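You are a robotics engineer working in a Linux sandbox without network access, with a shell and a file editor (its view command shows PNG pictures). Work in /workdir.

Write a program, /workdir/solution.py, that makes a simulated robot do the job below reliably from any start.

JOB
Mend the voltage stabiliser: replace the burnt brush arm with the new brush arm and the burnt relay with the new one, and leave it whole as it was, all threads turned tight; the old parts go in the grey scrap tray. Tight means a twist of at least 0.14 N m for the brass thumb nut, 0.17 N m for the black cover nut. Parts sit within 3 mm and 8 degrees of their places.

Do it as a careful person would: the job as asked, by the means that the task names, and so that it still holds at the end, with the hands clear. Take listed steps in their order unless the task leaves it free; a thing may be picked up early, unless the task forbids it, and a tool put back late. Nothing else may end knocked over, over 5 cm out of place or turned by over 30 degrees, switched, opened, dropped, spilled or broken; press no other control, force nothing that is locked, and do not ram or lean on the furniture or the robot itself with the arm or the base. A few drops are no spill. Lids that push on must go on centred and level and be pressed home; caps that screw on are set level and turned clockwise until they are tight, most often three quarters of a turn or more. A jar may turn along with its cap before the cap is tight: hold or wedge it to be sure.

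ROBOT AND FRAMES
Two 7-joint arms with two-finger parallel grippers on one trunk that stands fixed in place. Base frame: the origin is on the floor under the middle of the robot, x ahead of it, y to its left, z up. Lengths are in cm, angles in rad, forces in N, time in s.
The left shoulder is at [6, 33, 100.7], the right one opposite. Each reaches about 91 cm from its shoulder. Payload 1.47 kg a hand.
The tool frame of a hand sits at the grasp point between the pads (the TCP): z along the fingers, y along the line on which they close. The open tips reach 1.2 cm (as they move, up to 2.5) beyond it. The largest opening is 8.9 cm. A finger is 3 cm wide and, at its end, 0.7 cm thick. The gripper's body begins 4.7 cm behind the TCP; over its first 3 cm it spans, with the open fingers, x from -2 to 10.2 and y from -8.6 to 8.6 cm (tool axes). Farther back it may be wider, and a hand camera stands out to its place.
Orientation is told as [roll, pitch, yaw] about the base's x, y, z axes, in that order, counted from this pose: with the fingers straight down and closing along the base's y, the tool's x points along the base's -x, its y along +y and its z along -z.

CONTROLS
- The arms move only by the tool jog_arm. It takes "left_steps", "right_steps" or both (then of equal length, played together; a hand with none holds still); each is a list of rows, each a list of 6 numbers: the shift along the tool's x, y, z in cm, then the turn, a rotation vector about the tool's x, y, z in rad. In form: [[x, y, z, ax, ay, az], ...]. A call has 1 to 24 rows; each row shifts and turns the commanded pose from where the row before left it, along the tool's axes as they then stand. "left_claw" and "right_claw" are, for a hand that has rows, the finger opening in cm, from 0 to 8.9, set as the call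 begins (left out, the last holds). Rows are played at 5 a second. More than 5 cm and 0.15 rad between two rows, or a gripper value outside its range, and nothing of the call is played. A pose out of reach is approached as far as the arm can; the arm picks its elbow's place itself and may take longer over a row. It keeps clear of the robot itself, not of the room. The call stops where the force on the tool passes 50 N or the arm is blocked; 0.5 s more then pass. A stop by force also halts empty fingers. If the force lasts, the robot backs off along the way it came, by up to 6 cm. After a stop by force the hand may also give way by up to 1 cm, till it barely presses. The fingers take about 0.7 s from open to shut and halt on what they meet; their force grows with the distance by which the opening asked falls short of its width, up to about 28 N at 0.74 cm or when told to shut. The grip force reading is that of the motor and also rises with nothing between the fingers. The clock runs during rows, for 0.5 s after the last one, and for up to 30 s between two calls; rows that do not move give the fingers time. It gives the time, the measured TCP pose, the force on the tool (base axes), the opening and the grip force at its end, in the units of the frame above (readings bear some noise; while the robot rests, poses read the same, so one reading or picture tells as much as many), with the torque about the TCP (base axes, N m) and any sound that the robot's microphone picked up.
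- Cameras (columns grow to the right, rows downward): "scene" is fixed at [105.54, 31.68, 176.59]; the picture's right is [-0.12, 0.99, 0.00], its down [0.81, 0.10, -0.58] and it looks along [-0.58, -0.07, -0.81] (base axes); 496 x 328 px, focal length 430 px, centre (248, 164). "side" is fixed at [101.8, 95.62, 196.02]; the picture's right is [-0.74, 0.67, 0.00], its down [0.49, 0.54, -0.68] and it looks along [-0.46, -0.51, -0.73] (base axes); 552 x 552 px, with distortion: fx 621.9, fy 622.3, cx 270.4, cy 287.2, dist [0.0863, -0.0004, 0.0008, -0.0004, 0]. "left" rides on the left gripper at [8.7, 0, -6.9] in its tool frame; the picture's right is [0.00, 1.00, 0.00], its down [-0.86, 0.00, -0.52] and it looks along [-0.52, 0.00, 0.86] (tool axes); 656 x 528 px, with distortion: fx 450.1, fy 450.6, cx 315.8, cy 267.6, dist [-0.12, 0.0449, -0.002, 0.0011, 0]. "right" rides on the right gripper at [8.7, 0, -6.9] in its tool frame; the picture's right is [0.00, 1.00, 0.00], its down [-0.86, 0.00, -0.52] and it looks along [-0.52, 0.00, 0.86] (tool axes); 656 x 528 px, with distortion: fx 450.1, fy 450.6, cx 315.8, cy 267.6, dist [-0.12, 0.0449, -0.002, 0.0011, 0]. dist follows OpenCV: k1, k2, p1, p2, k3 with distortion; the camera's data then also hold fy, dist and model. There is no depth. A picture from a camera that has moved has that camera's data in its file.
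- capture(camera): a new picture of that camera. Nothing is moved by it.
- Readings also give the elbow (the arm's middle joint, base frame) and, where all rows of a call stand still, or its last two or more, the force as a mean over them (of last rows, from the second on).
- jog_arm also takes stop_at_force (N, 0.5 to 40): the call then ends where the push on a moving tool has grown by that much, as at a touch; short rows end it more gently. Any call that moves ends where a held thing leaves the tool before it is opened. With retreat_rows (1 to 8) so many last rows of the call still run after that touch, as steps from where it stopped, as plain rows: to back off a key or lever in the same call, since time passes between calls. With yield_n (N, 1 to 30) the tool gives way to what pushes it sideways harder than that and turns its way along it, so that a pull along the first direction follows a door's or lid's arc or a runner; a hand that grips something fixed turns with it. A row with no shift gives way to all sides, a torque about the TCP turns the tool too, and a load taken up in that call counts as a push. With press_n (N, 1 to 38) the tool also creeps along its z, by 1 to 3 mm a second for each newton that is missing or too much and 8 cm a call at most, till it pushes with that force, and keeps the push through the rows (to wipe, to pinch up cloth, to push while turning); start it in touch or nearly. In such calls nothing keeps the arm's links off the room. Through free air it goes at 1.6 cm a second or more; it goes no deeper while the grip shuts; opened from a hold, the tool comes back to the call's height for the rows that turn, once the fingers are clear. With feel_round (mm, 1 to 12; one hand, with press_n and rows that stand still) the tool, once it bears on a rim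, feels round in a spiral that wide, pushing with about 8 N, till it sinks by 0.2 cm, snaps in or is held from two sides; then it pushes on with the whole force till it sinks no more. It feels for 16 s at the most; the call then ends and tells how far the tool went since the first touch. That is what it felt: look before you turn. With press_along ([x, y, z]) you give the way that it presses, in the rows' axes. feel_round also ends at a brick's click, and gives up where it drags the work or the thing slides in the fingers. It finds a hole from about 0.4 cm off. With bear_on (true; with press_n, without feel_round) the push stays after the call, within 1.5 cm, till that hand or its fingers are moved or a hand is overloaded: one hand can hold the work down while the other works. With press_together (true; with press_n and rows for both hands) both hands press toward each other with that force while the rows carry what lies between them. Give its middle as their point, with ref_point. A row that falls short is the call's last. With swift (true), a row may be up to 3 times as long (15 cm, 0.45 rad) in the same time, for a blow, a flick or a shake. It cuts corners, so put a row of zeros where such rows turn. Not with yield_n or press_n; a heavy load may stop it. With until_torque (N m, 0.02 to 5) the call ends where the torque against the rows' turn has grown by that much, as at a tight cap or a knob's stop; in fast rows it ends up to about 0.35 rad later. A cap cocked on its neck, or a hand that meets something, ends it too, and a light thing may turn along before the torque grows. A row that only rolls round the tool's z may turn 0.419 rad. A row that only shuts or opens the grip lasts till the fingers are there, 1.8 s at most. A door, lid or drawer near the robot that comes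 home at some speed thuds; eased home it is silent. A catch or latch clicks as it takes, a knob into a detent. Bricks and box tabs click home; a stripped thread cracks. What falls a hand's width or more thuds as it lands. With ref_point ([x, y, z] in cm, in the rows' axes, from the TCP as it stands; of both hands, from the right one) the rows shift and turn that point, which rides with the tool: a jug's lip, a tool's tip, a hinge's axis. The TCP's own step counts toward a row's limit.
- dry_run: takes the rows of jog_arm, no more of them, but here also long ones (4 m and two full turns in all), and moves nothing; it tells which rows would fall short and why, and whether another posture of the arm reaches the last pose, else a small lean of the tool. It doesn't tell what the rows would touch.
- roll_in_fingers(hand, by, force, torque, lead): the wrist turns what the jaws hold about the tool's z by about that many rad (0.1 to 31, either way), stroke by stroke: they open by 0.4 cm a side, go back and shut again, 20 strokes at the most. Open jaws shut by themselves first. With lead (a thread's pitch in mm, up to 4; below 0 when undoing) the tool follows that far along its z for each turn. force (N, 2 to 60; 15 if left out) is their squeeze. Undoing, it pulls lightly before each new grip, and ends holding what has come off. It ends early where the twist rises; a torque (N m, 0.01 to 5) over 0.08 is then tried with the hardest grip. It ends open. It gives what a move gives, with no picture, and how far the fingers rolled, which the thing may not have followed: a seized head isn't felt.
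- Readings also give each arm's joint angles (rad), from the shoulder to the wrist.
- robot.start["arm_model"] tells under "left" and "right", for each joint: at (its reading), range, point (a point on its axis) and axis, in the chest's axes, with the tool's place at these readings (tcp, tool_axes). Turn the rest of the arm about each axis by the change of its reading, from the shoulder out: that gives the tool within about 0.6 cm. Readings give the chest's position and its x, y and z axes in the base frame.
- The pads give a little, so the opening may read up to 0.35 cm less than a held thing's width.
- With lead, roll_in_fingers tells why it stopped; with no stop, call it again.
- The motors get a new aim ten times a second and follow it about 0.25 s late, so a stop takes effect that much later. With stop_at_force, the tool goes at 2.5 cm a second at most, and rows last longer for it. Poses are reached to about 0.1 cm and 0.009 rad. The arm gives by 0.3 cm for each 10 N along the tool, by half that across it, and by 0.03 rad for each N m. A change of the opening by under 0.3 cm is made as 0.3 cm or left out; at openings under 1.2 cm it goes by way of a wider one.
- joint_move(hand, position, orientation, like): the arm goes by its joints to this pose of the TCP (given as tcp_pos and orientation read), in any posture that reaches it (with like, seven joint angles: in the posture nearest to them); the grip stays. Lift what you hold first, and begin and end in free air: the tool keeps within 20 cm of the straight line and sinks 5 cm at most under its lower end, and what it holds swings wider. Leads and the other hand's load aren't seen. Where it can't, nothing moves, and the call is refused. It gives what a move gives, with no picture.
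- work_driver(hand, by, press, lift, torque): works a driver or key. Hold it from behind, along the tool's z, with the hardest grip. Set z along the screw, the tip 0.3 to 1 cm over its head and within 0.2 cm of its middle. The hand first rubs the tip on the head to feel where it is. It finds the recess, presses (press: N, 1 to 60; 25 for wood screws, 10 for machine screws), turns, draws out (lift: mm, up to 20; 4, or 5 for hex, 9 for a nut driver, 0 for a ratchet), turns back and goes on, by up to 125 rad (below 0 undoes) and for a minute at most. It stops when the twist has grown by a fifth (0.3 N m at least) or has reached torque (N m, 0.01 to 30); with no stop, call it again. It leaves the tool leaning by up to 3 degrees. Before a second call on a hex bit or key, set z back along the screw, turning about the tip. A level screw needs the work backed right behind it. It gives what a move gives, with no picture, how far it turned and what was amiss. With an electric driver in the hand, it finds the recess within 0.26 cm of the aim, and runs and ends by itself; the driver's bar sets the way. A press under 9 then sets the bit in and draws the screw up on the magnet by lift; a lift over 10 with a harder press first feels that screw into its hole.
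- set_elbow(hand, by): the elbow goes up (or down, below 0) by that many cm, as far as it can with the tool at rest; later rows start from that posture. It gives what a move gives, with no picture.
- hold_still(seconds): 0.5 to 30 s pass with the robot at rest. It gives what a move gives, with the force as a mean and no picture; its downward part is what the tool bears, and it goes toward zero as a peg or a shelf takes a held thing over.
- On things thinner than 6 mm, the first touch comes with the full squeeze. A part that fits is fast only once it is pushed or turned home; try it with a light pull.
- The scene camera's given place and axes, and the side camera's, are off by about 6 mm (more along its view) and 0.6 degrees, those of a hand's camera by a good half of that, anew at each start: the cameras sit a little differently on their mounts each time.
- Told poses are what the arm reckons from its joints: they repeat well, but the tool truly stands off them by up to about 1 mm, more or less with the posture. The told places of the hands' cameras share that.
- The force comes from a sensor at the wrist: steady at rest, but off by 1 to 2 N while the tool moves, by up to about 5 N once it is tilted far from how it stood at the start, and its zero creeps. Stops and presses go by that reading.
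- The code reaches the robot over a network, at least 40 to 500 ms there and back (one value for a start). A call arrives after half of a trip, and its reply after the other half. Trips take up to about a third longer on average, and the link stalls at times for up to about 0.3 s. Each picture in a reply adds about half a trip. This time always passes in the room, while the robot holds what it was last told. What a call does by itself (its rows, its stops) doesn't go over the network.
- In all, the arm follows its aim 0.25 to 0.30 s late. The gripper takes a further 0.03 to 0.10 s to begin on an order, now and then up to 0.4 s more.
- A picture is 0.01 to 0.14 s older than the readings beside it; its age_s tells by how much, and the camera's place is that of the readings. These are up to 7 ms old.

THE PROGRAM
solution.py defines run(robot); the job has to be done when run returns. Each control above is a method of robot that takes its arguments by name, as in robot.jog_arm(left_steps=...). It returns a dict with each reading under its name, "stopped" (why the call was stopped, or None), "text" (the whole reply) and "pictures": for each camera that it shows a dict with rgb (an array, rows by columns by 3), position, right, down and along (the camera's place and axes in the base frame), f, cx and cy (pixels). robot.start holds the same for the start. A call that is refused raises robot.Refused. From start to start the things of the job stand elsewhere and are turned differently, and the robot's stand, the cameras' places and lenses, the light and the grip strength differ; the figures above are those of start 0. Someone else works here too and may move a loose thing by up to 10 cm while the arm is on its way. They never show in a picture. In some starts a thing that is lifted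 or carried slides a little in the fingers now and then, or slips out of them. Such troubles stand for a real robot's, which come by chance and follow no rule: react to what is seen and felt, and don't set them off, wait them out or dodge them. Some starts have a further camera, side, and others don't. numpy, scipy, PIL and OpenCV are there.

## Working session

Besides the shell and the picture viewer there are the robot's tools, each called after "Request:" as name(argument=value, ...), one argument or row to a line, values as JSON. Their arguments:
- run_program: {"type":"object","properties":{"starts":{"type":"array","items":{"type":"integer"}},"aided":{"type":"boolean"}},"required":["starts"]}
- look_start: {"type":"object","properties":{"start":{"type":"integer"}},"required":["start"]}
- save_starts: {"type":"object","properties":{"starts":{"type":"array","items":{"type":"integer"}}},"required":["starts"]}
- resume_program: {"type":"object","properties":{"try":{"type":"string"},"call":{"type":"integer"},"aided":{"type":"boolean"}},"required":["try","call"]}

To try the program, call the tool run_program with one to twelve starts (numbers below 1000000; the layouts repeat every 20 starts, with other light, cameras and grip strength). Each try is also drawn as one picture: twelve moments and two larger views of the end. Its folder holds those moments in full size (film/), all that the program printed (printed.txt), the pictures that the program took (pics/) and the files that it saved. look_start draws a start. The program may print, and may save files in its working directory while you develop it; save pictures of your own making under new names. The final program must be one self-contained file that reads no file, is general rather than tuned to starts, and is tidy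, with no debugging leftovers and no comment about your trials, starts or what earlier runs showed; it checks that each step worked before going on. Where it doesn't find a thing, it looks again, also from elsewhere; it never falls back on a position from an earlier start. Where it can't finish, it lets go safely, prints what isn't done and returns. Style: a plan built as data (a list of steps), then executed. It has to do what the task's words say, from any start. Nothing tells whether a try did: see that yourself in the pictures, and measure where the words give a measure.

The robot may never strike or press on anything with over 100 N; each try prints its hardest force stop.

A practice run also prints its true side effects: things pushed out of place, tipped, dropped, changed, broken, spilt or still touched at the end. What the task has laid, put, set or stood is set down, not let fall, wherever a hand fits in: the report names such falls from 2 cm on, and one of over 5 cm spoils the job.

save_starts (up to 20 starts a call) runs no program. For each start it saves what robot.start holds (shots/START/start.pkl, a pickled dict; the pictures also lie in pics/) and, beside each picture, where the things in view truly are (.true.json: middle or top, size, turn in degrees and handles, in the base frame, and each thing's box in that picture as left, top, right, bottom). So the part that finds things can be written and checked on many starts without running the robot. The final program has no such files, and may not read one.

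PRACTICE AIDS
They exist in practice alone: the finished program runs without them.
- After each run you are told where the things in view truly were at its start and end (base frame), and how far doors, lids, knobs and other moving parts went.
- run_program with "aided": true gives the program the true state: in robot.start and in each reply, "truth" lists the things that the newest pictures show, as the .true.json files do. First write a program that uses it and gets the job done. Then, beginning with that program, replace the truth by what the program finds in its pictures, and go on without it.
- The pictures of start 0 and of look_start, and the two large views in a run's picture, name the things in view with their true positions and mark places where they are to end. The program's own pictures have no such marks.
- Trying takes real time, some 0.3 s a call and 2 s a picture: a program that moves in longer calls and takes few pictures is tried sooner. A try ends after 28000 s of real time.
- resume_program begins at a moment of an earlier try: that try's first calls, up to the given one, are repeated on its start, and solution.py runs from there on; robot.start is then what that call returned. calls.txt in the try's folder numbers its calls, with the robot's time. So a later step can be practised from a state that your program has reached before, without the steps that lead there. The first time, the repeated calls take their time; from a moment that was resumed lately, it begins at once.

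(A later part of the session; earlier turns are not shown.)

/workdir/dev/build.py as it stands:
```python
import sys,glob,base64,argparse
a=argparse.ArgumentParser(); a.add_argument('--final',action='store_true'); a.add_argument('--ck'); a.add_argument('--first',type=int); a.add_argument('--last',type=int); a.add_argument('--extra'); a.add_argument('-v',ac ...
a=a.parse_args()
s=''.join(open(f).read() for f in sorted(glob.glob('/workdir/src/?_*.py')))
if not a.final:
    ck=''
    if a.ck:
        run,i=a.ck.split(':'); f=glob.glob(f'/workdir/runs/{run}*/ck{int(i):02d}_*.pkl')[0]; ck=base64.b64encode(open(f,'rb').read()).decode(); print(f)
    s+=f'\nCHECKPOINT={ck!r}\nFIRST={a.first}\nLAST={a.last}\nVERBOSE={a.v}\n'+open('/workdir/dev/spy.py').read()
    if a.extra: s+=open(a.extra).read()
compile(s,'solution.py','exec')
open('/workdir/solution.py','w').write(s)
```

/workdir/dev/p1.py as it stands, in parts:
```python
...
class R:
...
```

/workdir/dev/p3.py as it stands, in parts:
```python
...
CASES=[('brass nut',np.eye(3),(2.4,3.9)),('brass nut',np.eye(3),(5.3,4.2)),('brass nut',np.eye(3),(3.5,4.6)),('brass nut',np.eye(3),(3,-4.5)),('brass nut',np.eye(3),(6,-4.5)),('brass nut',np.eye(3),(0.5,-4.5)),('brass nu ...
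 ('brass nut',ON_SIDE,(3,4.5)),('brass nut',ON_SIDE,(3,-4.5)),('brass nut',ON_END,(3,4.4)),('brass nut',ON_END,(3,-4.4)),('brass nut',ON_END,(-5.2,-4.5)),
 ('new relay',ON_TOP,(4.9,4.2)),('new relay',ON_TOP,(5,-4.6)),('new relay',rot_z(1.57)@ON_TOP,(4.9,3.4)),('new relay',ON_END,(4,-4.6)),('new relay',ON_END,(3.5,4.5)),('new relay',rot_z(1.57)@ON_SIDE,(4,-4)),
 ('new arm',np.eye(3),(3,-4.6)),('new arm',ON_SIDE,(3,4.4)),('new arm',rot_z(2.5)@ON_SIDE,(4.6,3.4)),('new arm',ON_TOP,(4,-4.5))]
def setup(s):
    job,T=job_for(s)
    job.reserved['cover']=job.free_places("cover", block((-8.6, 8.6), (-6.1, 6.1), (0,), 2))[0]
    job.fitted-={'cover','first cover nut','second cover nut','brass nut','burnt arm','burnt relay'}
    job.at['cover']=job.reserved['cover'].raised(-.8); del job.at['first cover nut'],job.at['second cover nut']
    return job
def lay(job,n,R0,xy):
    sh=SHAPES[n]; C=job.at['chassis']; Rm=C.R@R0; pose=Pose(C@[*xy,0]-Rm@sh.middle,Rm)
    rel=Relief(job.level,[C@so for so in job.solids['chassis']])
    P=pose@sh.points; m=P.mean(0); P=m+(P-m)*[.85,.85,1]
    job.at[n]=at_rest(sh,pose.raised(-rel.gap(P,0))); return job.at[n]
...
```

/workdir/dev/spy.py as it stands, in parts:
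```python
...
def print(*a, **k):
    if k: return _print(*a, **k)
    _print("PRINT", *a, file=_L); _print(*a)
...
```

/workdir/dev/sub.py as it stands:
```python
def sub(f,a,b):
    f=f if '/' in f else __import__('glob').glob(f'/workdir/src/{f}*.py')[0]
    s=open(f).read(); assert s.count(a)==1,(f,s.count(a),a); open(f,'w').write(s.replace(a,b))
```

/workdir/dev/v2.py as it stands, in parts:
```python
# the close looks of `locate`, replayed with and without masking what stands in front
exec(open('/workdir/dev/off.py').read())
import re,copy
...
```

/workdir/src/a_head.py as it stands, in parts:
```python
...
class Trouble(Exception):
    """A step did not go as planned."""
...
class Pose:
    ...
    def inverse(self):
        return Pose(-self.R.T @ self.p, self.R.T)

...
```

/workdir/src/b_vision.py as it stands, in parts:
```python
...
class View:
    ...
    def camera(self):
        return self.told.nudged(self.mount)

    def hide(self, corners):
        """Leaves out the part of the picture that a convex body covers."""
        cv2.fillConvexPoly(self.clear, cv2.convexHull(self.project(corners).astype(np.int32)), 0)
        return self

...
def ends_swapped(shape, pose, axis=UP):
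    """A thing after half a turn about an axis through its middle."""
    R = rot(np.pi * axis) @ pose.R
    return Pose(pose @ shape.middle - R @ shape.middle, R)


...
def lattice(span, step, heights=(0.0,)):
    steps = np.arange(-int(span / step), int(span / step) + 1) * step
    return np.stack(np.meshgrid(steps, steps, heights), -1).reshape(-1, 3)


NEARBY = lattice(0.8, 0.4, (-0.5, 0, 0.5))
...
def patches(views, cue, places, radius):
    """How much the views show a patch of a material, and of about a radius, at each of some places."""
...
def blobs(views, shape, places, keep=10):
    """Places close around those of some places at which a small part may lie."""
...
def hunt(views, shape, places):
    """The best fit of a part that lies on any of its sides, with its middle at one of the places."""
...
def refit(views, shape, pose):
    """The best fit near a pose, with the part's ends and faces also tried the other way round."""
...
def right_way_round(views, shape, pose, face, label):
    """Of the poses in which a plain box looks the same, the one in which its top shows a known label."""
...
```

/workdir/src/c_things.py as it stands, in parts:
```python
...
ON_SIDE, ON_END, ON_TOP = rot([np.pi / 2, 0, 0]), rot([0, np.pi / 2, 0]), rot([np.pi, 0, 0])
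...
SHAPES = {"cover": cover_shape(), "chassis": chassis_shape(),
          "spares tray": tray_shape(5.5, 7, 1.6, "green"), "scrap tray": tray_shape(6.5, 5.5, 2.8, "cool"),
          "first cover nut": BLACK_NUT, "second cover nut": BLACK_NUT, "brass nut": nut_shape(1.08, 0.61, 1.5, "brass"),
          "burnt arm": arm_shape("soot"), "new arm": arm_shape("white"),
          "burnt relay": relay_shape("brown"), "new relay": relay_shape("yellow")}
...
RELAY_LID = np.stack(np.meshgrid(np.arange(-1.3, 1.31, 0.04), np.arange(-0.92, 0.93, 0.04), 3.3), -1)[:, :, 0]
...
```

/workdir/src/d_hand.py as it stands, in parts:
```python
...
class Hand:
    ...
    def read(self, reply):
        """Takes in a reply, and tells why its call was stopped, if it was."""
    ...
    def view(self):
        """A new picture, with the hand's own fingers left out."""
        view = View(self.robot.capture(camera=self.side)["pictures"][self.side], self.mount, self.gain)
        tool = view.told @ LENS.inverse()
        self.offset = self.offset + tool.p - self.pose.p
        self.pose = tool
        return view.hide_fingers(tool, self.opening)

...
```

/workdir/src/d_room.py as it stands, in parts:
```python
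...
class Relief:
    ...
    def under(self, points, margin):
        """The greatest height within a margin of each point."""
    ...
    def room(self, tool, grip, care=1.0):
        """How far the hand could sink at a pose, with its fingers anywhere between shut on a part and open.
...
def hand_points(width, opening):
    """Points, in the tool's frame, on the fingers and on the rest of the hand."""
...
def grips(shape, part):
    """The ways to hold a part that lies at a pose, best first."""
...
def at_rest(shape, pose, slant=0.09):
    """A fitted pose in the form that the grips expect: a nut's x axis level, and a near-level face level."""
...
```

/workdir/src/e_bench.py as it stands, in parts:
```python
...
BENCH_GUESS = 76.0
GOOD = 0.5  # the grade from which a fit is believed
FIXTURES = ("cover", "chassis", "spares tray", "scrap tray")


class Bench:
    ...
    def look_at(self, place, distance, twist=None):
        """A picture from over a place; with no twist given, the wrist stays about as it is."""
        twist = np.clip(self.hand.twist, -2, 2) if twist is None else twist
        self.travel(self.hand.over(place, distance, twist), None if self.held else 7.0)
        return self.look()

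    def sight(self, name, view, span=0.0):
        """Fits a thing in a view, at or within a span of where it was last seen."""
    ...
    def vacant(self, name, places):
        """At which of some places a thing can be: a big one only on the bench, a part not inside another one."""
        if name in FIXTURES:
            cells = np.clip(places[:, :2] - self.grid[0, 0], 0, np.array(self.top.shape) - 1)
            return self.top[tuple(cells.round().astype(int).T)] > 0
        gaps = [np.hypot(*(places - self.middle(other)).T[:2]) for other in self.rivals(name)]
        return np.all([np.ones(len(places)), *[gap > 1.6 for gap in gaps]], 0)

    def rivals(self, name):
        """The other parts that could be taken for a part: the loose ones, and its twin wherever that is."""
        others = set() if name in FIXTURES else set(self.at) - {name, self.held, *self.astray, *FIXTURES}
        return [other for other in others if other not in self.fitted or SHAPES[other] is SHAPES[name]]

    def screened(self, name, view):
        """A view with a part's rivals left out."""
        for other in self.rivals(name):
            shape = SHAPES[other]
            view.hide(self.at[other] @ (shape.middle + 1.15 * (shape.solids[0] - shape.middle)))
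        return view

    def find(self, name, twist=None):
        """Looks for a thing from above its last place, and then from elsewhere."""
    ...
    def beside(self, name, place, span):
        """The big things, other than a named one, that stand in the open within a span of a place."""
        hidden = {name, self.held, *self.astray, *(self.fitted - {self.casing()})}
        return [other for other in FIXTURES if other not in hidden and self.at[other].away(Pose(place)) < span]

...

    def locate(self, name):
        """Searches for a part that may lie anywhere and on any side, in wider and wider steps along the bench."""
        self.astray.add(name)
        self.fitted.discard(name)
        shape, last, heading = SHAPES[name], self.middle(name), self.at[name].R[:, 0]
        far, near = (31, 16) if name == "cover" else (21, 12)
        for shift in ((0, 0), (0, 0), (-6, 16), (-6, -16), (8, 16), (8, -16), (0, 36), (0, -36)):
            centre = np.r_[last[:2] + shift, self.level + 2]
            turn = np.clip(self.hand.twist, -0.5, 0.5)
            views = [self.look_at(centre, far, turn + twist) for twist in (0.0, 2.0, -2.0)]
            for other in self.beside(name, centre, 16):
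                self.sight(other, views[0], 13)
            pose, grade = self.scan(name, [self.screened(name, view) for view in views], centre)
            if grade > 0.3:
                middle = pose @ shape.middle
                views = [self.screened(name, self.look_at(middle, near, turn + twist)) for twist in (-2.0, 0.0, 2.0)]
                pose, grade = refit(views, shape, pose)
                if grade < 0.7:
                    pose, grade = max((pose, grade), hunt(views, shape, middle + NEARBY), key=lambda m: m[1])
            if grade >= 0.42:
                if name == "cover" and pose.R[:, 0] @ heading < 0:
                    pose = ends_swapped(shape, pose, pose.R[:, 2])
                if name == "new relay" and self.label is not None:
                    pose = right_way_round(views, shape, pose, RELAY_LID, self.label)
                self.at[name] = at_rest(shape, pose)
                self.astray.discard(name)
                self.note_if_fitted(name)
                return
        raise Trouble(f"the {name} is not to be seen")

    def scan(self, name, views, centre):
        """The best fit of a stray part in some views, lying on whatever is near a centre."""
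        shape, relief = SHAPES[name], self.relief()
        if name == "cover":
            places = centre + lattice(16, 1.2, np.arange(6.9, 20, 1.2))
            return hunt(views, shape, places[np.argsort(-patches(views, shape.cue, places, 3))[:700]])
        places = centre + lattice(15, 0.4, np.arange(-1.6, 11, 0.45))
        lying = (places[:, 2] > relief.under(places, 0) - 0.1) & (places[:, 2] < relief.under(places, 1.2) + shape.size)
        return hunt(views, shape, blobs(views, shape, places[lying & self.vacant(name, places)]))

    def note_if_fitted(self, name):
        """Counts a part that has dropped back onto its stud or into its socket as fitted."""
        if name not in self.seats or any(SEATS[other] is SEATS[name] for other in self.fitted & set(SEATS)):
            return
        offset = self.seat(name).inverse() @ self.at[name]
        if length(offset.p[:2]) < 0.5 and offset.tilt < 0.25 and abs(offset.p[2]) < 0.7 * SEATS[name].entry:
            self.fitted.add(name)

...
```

```bash
cd /workdir && cat > /tmp/e.py <<'E'
import sys; sys.path.insert(0,'/workdir/dev')
from sub import sub
s=open('/workdir/src/e_bench.py').read()
a=s.index('    def locate(self, name):'); b=s.index('    def note_if_fitted')
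new='''    def locate(self, name):
        """Searches for a part that may lie anywhere and on any side, in wider and wider steps along the bench."""
        self.astray.add(name)
        self.fitted.discard(name)
        shape, last, heading, finds = SHAPES[name], self.middle(name), self.at[name].R[:, 0], []
        for shift in ((0, 0), (0, 0), (-6, 16), (-6, -16), (8, 16), (8, -16), (0, 36), (0, -36)):
            centre = np.r_[last[:2] + shift, self.level + 2]
            turn = np.clip(self.hand.twist, -0.5, 0.5)
            views = [self.look_at(centre, 31 if name == "cover" else 21, turn + twist) for twist in (0.0, 2.0, -2.0)]
            for other in self.beside(name, centre, 16):
                self.sight(other, views[0], 13)
            examined = [find.pose @ shape.middle for find in finds if find.pose]
            pose, grade = self.scan(name, [self.screened(name, view) for view in views], centre, examined)
            if grade > 0.3:
                finds.append(self.examine(name, pose, turn))
                if finds[-1].grade >= SURE:
                    break
        pose, grade, views = max(finds, key=lambda find: find.grade, default=Find(None, 0.0, []))
        if grade < GOOD - 0.02:
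            raise Trouble(f"the {name} is not to be seen")
        if name == "cover" and pose.R[:, 0] @ heading < 0:
            pose = ends_swapped(shape, pose, pose.R[:, 2])
        if name == "new relay" and self.label is not None:
            pose = right_way_round(views, shape, pose, RELAY_LID, self.label)
        self.at[name] = at_rest(shape, pose)
        self.astray.discard(name)
        self.note_if_fitted(name)

    def scan(self, name, views, centre, examined):
        """The best fit of a stray part in some views, lying on whatever is near a centre but at no examined place."""
        shape, relief = SHAPES[name], self.relief()
        if name == "cover":
            places = centre + lattice(16, 1.2, np.arange(6.9, 20, 1.2))
            return hunt(views, shape, places[np.argsort(-patches(views, shape.cue, places, 3))[:700]])
        places = centre + lattice(15, 0.4, np.arange(-1.6, 11, 0.45))
        lying = (places[:, 2] > relief.under(places, 0) - 0.1) & (places[:, 2] < relief.under(places, 1.2) + shape.size)
        for place in examined:
            lying &= np.linalg.norm(places - place, axis=1) > 1.2
        return hunt(views, shape, blobs(views, shape, places[lying & self.vacant(name, places)]))

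    def examine(self, name, pose, turn):
        """Takes close looks at what may be a stray part."""
        shape, middle = SHAPES[name], pose @ SHAPES[name].middle
        views = [self.screened(name, self.look_at(middle, 16 if name == "cover" else 12, turn + twist), middle)
                 for twist in (-2.0, 0.0, 2.0)]
        fitted = refit(views, shape, pose)
        if fitted[1] < 0.7:
            fitted = max(fitted, hunt(views, shape, middle + NEARBY), key=lambda m: m[1])
        return Find(*fitted, views)

'''
open('/workdir/src/e_bench.py','w').write(s[:a]+new+s[b:])
sub('e_bench','''    def screened(self, name, view):
        """A view with a part's rivals left out."""
        for other in self.rivals(name):
            shape = SHAPES[other]
            view.hide(self.at[other] @ (shape.middle + 1.15 * (shape.solids[0] - shape.middle)))
        return view
''','''    def screened(self, name, view, place=None):
        """A view with a part's rivals left out, and whatever stands in front of the place where it may be."""
        for other in self.rivals(name):
            shape = SHAPES[other]
            view.hide(self.at[other] @ (shape.middle + 1.15 * (shape.solids[0] - shape.middle)))
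        for other in () if place is None or name in FIXTURES else FIXTURES:
            part, eye = self.at[other].inverse() @ [place, view.camera.p]
            for solid in SHAPES[other].solids:
                nearest = np.clip(part, solid.min(0), solid.max(0))
                if (eye - nearest) @ (nearest - part) > 0:
                    view.hide(self.at[other] @ solid)
        return view
''')
sub('e_bench','''GOOD = 0.5  # the grade from which a fit is believed
FIXTURES = ("cover", "chassis", "spares tray", "scrap tray")
''','''GOOD, SURE = 0.5, 0.6  # the grades from which a fit is believed, and from which a search is ended
FIXTURES = ("cover", "chassis", "spares tray", "scrap tray")

Find = namedtuple("Find", "pose grade views")
''')
E
python /tmp/e.py && awk 'length>120' src/*.py; cat dev/p1.py; cd dev && time python p3.py 0,8,12
```

```text
from off import *
class R:
    class Refused(Exception): pass
def job_for(s):
    r=R(); r.start=pickle.load(open(f'/workdir/shots/{s}/start.pkl','rb')); job=Job(r)
    T={}
    for f in glob.glob(f'/workdir/shots/{s}/pics/*.true.json'):
        for t in json.load(open(f))['things']: T.setdefault(t['name'],t)
    T.setdefault('grey scrap tray',dict(centre=[*(T['scrap'].get('centre') or T['scrap'].get('top'))[:2],77.4],yaw=-90))
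    def pose(n,tn):
        t=T[tn]; Rm=rot_z(np.radians(t['yaw'])); return Pose(np.array(t['centre'])-Rm@true_centre(n),Rm)
    for tn,n in NAMES.items():
        if n in('chassis','new arm','new relay','spares tray','scrap tray'): job.at[n]=pose(n,tn)
    job.at['chassis']=job.at['chassis'].at_height(76); job.at['cover']=job.at['chassis']
    for n in ('spares tray','scrap tray'): job.at[n]=job.at[n].at_height(76)
    job.at['new arm']=job.at['new arm'].at_height(77.4); job.at['new relay']=job.at['new relay'].at_height(77.7)
    for n in ('new arm','new relay'): job.solids['spares tray'].append(job.at['spares tray'].inverse()@job.at[n]@HOLDERS[n])
    job.at.update({n:job.seat(n) for n in('first cover nut','second cover nut')})
    V=[room_view(r.start['pictures'][c]) for c in('scene','side') if c in r.start['pictures']]
    job.map_bench(V)
    d=job.grid-job.at['chassis'].p[:2]; job.bare|=((abs(d[...,0])<13)&(d[...,1]>0)&(d[...,1]<45)).astype(np.uint8)
    return job,T
def gs(job,part,g):
    t=part@g.pose; return f"[tilt{np.degrees(np.pi-t.tilt):.0f} tw{job.left.twist_at(t):.1f} c{g.cost:.1f} w{g.width} o{g.opening-g.width:.1f} tip{(g.pose@[0,0,tip_reach(g.width)]).round(2)}]"
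if __name__=='__main__':
  for s in (map(int,sys.argv[1].split(',')) if len(sys.argv)>1 else range(20)):
    t0=time.time(); job,T=job_for(s); h=job.left; out=[f"== {s} box {sp(job.at['chassis'])}"]
    try:
        cover=job.at['cover']
        tools = [pointing_down(*(cover @ p)) for p in ([7, 4, 16], [-7, -4, 16], [0, 0, 24])]
        shift = max((h.within_reach(tool).p - tool.p for tool in tools), key=length)
        if shift.any(): out.append(f"shift {shift.round(1)}"); job.update('cover',cover.shifted(shift+0.7*unit(shift)))
        P=job.free_places("cover", block((-8.6, 8.6), (-6.1, 6.1), (0,), 2)); job.reserved['cover']=P[0]; out.append(f"cover->{sp(P[0])} of {len(P)}")
        def park(n,g):
            job.held,job.grip,job.grasp=n,g,g.pose.inverse(); job.fitted.discard(n)
            _,tool=job.parking(n,[(g,job.grasp)]); job.at[n]=tool@job.grasp; job.held=None; out.append(f"{n[:5]}->{sp(job.at[n])} tw{h.twist_at(tool):.1f}")
        for n in('first cover nut','second cover nut'): park(n,job.nut_grip(n,-STROKE))
        g=next(job.choices('cover',job.at['cover'])); job.fitted.discard('cover'); job.at['cover']=P[0].raised(-.8); 
        job.at.update({name: job.seat(name) for name in ("brass nut", "burnt arm", "burnt relay")})
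        park('brass nut',job.nut_grip('brass nut',-STROKE))
        def scrap(n,g):
            job.held,job.grip,job.grasp=n,g,g.pose.inverse(); job.fitted.discard(n)
            tool=job.scrap_pose(); job.at[n]=tool@job.grasp; job.held=None; out.append(f"\n  scrap {n}: tilt{np.degrees(np.pi-tool.tilt):.0f} tw{h.twist_at(tool):.1f} low{(job.at[n]@SHAPES[n].points)[:,2].min()-76:.2f} at{(job.at['scrap tray'].inverse()@job.middle(n)).round(1)}"); lying = upright(*job.middle(n), job.at[n].yaw).at_height(76.7); job.at[n] = lying.shifted(-lying.R @ SHAPES[n].middle * [1, 1, 0])
        g=next(job.choices('burnt arm',job.at['burnt arm'])); out.append('\n  burnt arm '+gs(job,job.at['burnt arm'],g)); scrap('burnt arm',g)
        def fetch(n):
            relief, seats = job.relief(without=n), [job.seat(n)] * bool(SHAPES[n].period)
            g=next((g for g in job.choices(n,job.at[n],*seats) if g.cost < 4.4 and job.seating(n, g, g.pose.inverse(), relief, 1.0)), None)
            out.append(f"\n  {n} "+(gs(job,job.at[n],g)+f" seat tw{h.twist_at(job.seating(n,g,g.pose.inverse(),relief,1.0)):.1f}" if g else 'NONE')); job.at[n]=job.seat(n); job.fitted.add(n)
        fetch('new arm'); fetch('brass nut')
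        side,pose=job.hold_pose(); out.append(f"\n  hold side{side} ease{job.right.linkage.ease(pose):.2f}")
        g=grip_from_above(SHAPES['burnt relay'], 1.0, side * np.pi / 2)._replace(width=2.8, opening=3.8); out.append(gs(job,job.at['burnt relay'],g)+f" room{job.relief('burnt relay').room(job.at['burnt relay']@g.pose,g):.2f}")
        scrap('burnt relay',g)
        if job.at["new relay"].R[:, 0] @ job.at["new arm"].R[:, 0] < 0: job.at["new relay"] = job.at["new relay"].turned(np.pi)
        fetch('new relay'); fetch('cover'); fetch('first cover nut'); fetch('second cover nut')
    except Exception as e:
        import traceback; out.append('\nFAILED '+traceback.format_exc()[-500:])
    print(' '.join(out),f"{time.time()-t0:.0f}s")
brass nut  t   0 (2.4, 3.9)   z1.6    -     |    -     |    -    
brass nut  t   0 (5.3, 4.2)   z1.6    -     |    -     |    -    
brass nut  t   0 (3.5, 4.6)   z1.6    -     |    -     |    -    
brass nut  t   0 (3, -4.5)    z1.6 0.0 c1.3 | 0.3 c2.8 | 0.0 c1.3
brass nut  t   0 (6, -4.5)    z1.6 0.6 c2.4 | 0.6 c2.4 | 0.6 c2.4
brass nut  t   0 (0.5, -4.5)  z1.6    -     |    -     |    -    
brass nut  t   0 (-7, 4.3)    z1.6    -     |    -     |    -    
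brass nut  t   0 (5, 1.7)     z2.2    -     |    -     |    -    
brass nut  t  90 (3, 4.5)     z1.9    -     |    -     |    -    
brass nut  t  90 (3, -4.5)    z1.9 0.0 c1.3 | 0.3 c1.3 | 0.0 c1.3
brass nut  t  90 (3, 4.4)     z1.9    -     |    -     |    -    
brass nut  t  90 (3, -4.4)    z1.9 0.3 c1.4 | 0.3 c1.4 | 0.3 c1.4
brass nut  t  90 (-5.2, -4.5) z1.9    -     |    -     |    -    
new relay  t 180 (4.9, 4.2)   z2.5    -     |    -     |    -    
new relay  t 180 (5, -4.6)    z2.5 0.6 c3.1 | 0.6 c2.7 | 0.6 c3.1
new relay  t 180 (4.9, 3.4)   z3.1    -     |    -     | 0.0 c2.6
new relay  t  90 (4, -4.6)    z2.2    -     |    -     |    -    
new relay  t  90 (3.5, 4.5)   z2.2    -     |    -     |    -    
new relay  t  90 (4, -4)      z2.5 0.3 c3.0 | 0.3 c2.9 | 0.3 c2.9
new arm    t   0 (3, -4.6)    z1.9    -     |    -     |    -    
new arm    t  90 (3, 4.4)     z1.6    -     |    -     |    -    
new arm    t  90 (4.6, 3.4)   z2.2    -     |    -     |    -    
new arm    t 180 (4, -4.5)    z1.3    -     |    -     |    -    
real	1m43.048s
user	1m41.213s
sys	0m0.799s
```

```bash
cd /workdir/dev && cat > p4.py <<'E'
# how far the best grip on a part in a pocket is from fitting, and what is in its way
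from p3 import *
job=setup(0); C=job.at['chassis']
for n,R0,xy in CASES+[('brass nut',ON_SIDE,(2.1,4.8))]:
    pose=lay(job,n,R0,xy); rel=job.relief(without=n); G=[g for g in grips(SHAPES[n],pose) if g.opening-g.width<0.7]
    out=[]
    for extra in (0.6,0.3):
        R=[(rel.room(pose@g.pose,g._replace(opening=g.width+extra),0.0),k) for k,g in enumerate(G)]
        r,k=max(R); g=G[k]; t=pose@g.pose; f,b=hand_points(g.width,g.width+extra); P=np.r_[f,b]; W=t@P
        j=(W[:,2]-rel.under(W,0.0)).argmin()
        out.append(f"room{r:5.2f} tilt{np.degrees(np.pi-t.tilt):3.0f} tool{P[j].round(1)} at{(C.inverse()@W[j]).round(1)}")
    print(f"{n:10s} t{np.degrees(pose.tilt):4.0f} {str(xy):12s}",' | '.join(out),flush=True); del job.at[n]
E
time python p4.py
```

```text
brass nut  t   0 (2.4, 3.9)   room-2.76 tilt 16 tool[-0.6  2.1  2.6] at[0.3 3.3 2.2] | room-2.64 tilt 16 tool[-0.2  1.9  2.6] at[0.5 2.9 2.4]
brass nut  t   0 (5.3, 4.2)   room-6.56 tilt 24 tool[ 1.1 -2.1  2.6] at[4.1 5.9 2.2] | room-5.65 tilt  8 tool[ 1.5 -2.4  1.5] at[3.5 5.8 3.1]
brass nut  t   0 (3.5, 4.6)   room-3.36 tilt  8 tool[-1.5 -1.6  2.6] at[0.9 2.5 1.6] | room-2.91 tilt 24 tool[-1.5 -3.2 -1.2] at[6.7 3.8 5.9]
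brass nut  t   0 (3, -4.5)    room 0.65 tilt  0 tool[-1.5 -1.2  2.6] at[ 4.2 -2.5  2. ] | room 0.65 tilt  0 tool[-1.5 -1.2  2.6] at[ 4.2 -2.5  2. ]
brass nut  t   0 (6, -4.5)    room 0.65 tilt  0 tool[-1.5 -1.2  2.6] at[ 7.2 -2.5  2. ] | room 0.65 tilt  0 tool[-1.5 -1.2  2.6] at[ 7.2 -2.5  2. ]
brass nut  t   0 (0.5, -4.5)  room-2.79 tilt  8 tool[0.2 1.6 2.6] at[-1.1 -3.4  2.2] | room-2.79 tilt  8 tool[-0.2  1.9  2.6] at[-1.4 -3.4  2.2]
brass nut  t   0 (-7, 4.3)    room-2.76 tilt 16 tool[-0.6 -2.1  2.6] at[-4.9  3.7  2.2] | room-2.76 tilt 16 tool[-1.5 -1.2 -1.6] at[-5.8  5.7  6. ]
brass nut  t   0 (5, 1.7)     room-0.22 tilt 32 tool[-1.5 -1.6  2.6] at[3.4 2.  2.5] | room-0.22 tilt 32 tool[-1.5 -1.9  2.6] at[3.1 2.1 2.5]
brass nut  t  90 (3, 4.5)     room-2.08 tilt  0 tool[ 0.  -4.2 -3.7] at[7.2 4.  8.1] | room-2.08 tilt  0 tool[ 0.  -4.1 -3.7] at[7.1 4.  8.1]
brass nut  t  90 (3, -4.5)    room 0.43 tilt  0 tool[-1.5 -1.2  2.6] at[ 4.2 -2.5  1.8] | room 0.43 tilt  0 tool[-1.5 -1.2  2.6] at[ 4.2 -2.5  1.8]
brass nut  t  90 (3, 4.4)     room-1.67 tilt  0 tool[ 0.  -4.1 -3.6] at[7.1 3.9 8.5] | room-1.57 tilt  8 tool[ 0.4 -4.4 -2.4] at[7.4 3.7 7.2]
brass nut  t  90 (3, -4.4)    room 0.98 tilt  0 tool[-1.5 -0.8  2.6] at[ 3.9 -2.4  2.4] | room 0.98 tilt  0 tool[-1.5 -0.8  2.6] at[ 3.9 -2.4  2.4]
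brass nut  t  90 (-5.2, -4.5) room-6.78 tilt 32 tool[1.1 1.2 2.6] at[-5.1 -5.7  2. ] | room-6.78 tilt 32 tool[1.1 1.2 2.6] at[-5.1 -5.7  2. ]
new relay  t 180 (4.9, 4.2)   room-5.85 tilt  0 tool[-1.5  1.6  2.6] at[6.9 5.8 2.9] | room-5.85 tilt  0 tool[-1.5  1.5  2.6] at[6.9 5.7 2.9]
new relay  t 180 (5, -4.6)    room 1.28 tilt  0 tool[ 2.3 -2.6 -4.6] at[ 7.6 -5.9 10.1] | room 1.28 tilt  0 tool[ 2.3 -2.6 -4.6] at[ 7.6 -5.9 10.1]
new relay  t 180 (4.9, 3.4)   room-4.59 tilt 64 tool[1.1 2.  2.6] at[7.  3.5 4.2] | room-0.14 tilt  8 tool[1.5 1.5 2.2] at[3.4 0.5 3.2]
new relay  t  90 (4, -4.6)    room-0.30 tilt  0 tool[0.6 1.8 2.5] at[ 2.3 -4.2  2.7] | room-0.30 tilt  0 tool[0.6 1.8 2.5] at[ 2.3 -4.2  2.7]
new relay  t  90 (3.5, 4.5)   room-4.80 tilt 56 tool[1.1 3.2 1.4] at[6.6 3.8 4. ] | room-3.70 tilt  0 tool[-0.6 -3.4 -1.3] at[6.9 4.1 6.5]
new relay  t  90 (4, -4)      room 0.15 tilt  0 tool[-0.6  1.8  2.5] at[ 2.3 -3.4  2.9] | room 0.15 tilt  0 tool[-0.6  1.8  2.5] at[ 2.3 -3.4  2.9]
new arm    t   0 (3, -4.6)    room-2.90 tilt  0 tool[-1.5  2.6  2.3] at[ 0.5 -2.1  2.1] | room-2.90 tilt  0 tool[-1.5  2.6  2.3] at[ 0.5 -2.1  2.1]
new arm    t  90 (3, 4.4)     room-6.28 tilt 56 tool[-1.5 -2.6  0.8] at[5.5 5.9 2.5] | room-6.28 tilt 56 tool[-1.5 -2.6  0.8] at[5.5 5.9 2.5]
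new arm    t  90 (4.6, 3.4)   room-5.38 tilt  8 tool[ 1.5 -3.4  1.2] at[2.  5.7 3.4] | room-5.38 tilt  8 tool[ 1.5 -3.4  1.2] at[2.1 5.6 3.4]
new arm    t 180 (4, -4.5)    room-2.40 tilt  0 tool[-1.5  4.   1.2] at[ 0.1 -2.5  2.6] | room-2.40 tilt  0 tool[-1.5  3.4  1.2] at[ 0.6 -2.   2.6]
brass nut  t  90 (2.1, 4.8)   room-2.94 tilt  8 tool[0.2 2.1 2.6] at[0.  3.2 2.1] | room-2.94 tilt  8 tool[0.2 1.9 2.6] at[0.2 3.2 2.1]
real	0m11.475s
user	0m11.309s
sys	0m0.124s
```

```bash
cd /workdir && python dev/build.py --extra /tmp/x.py
```

```text
(no output)
```

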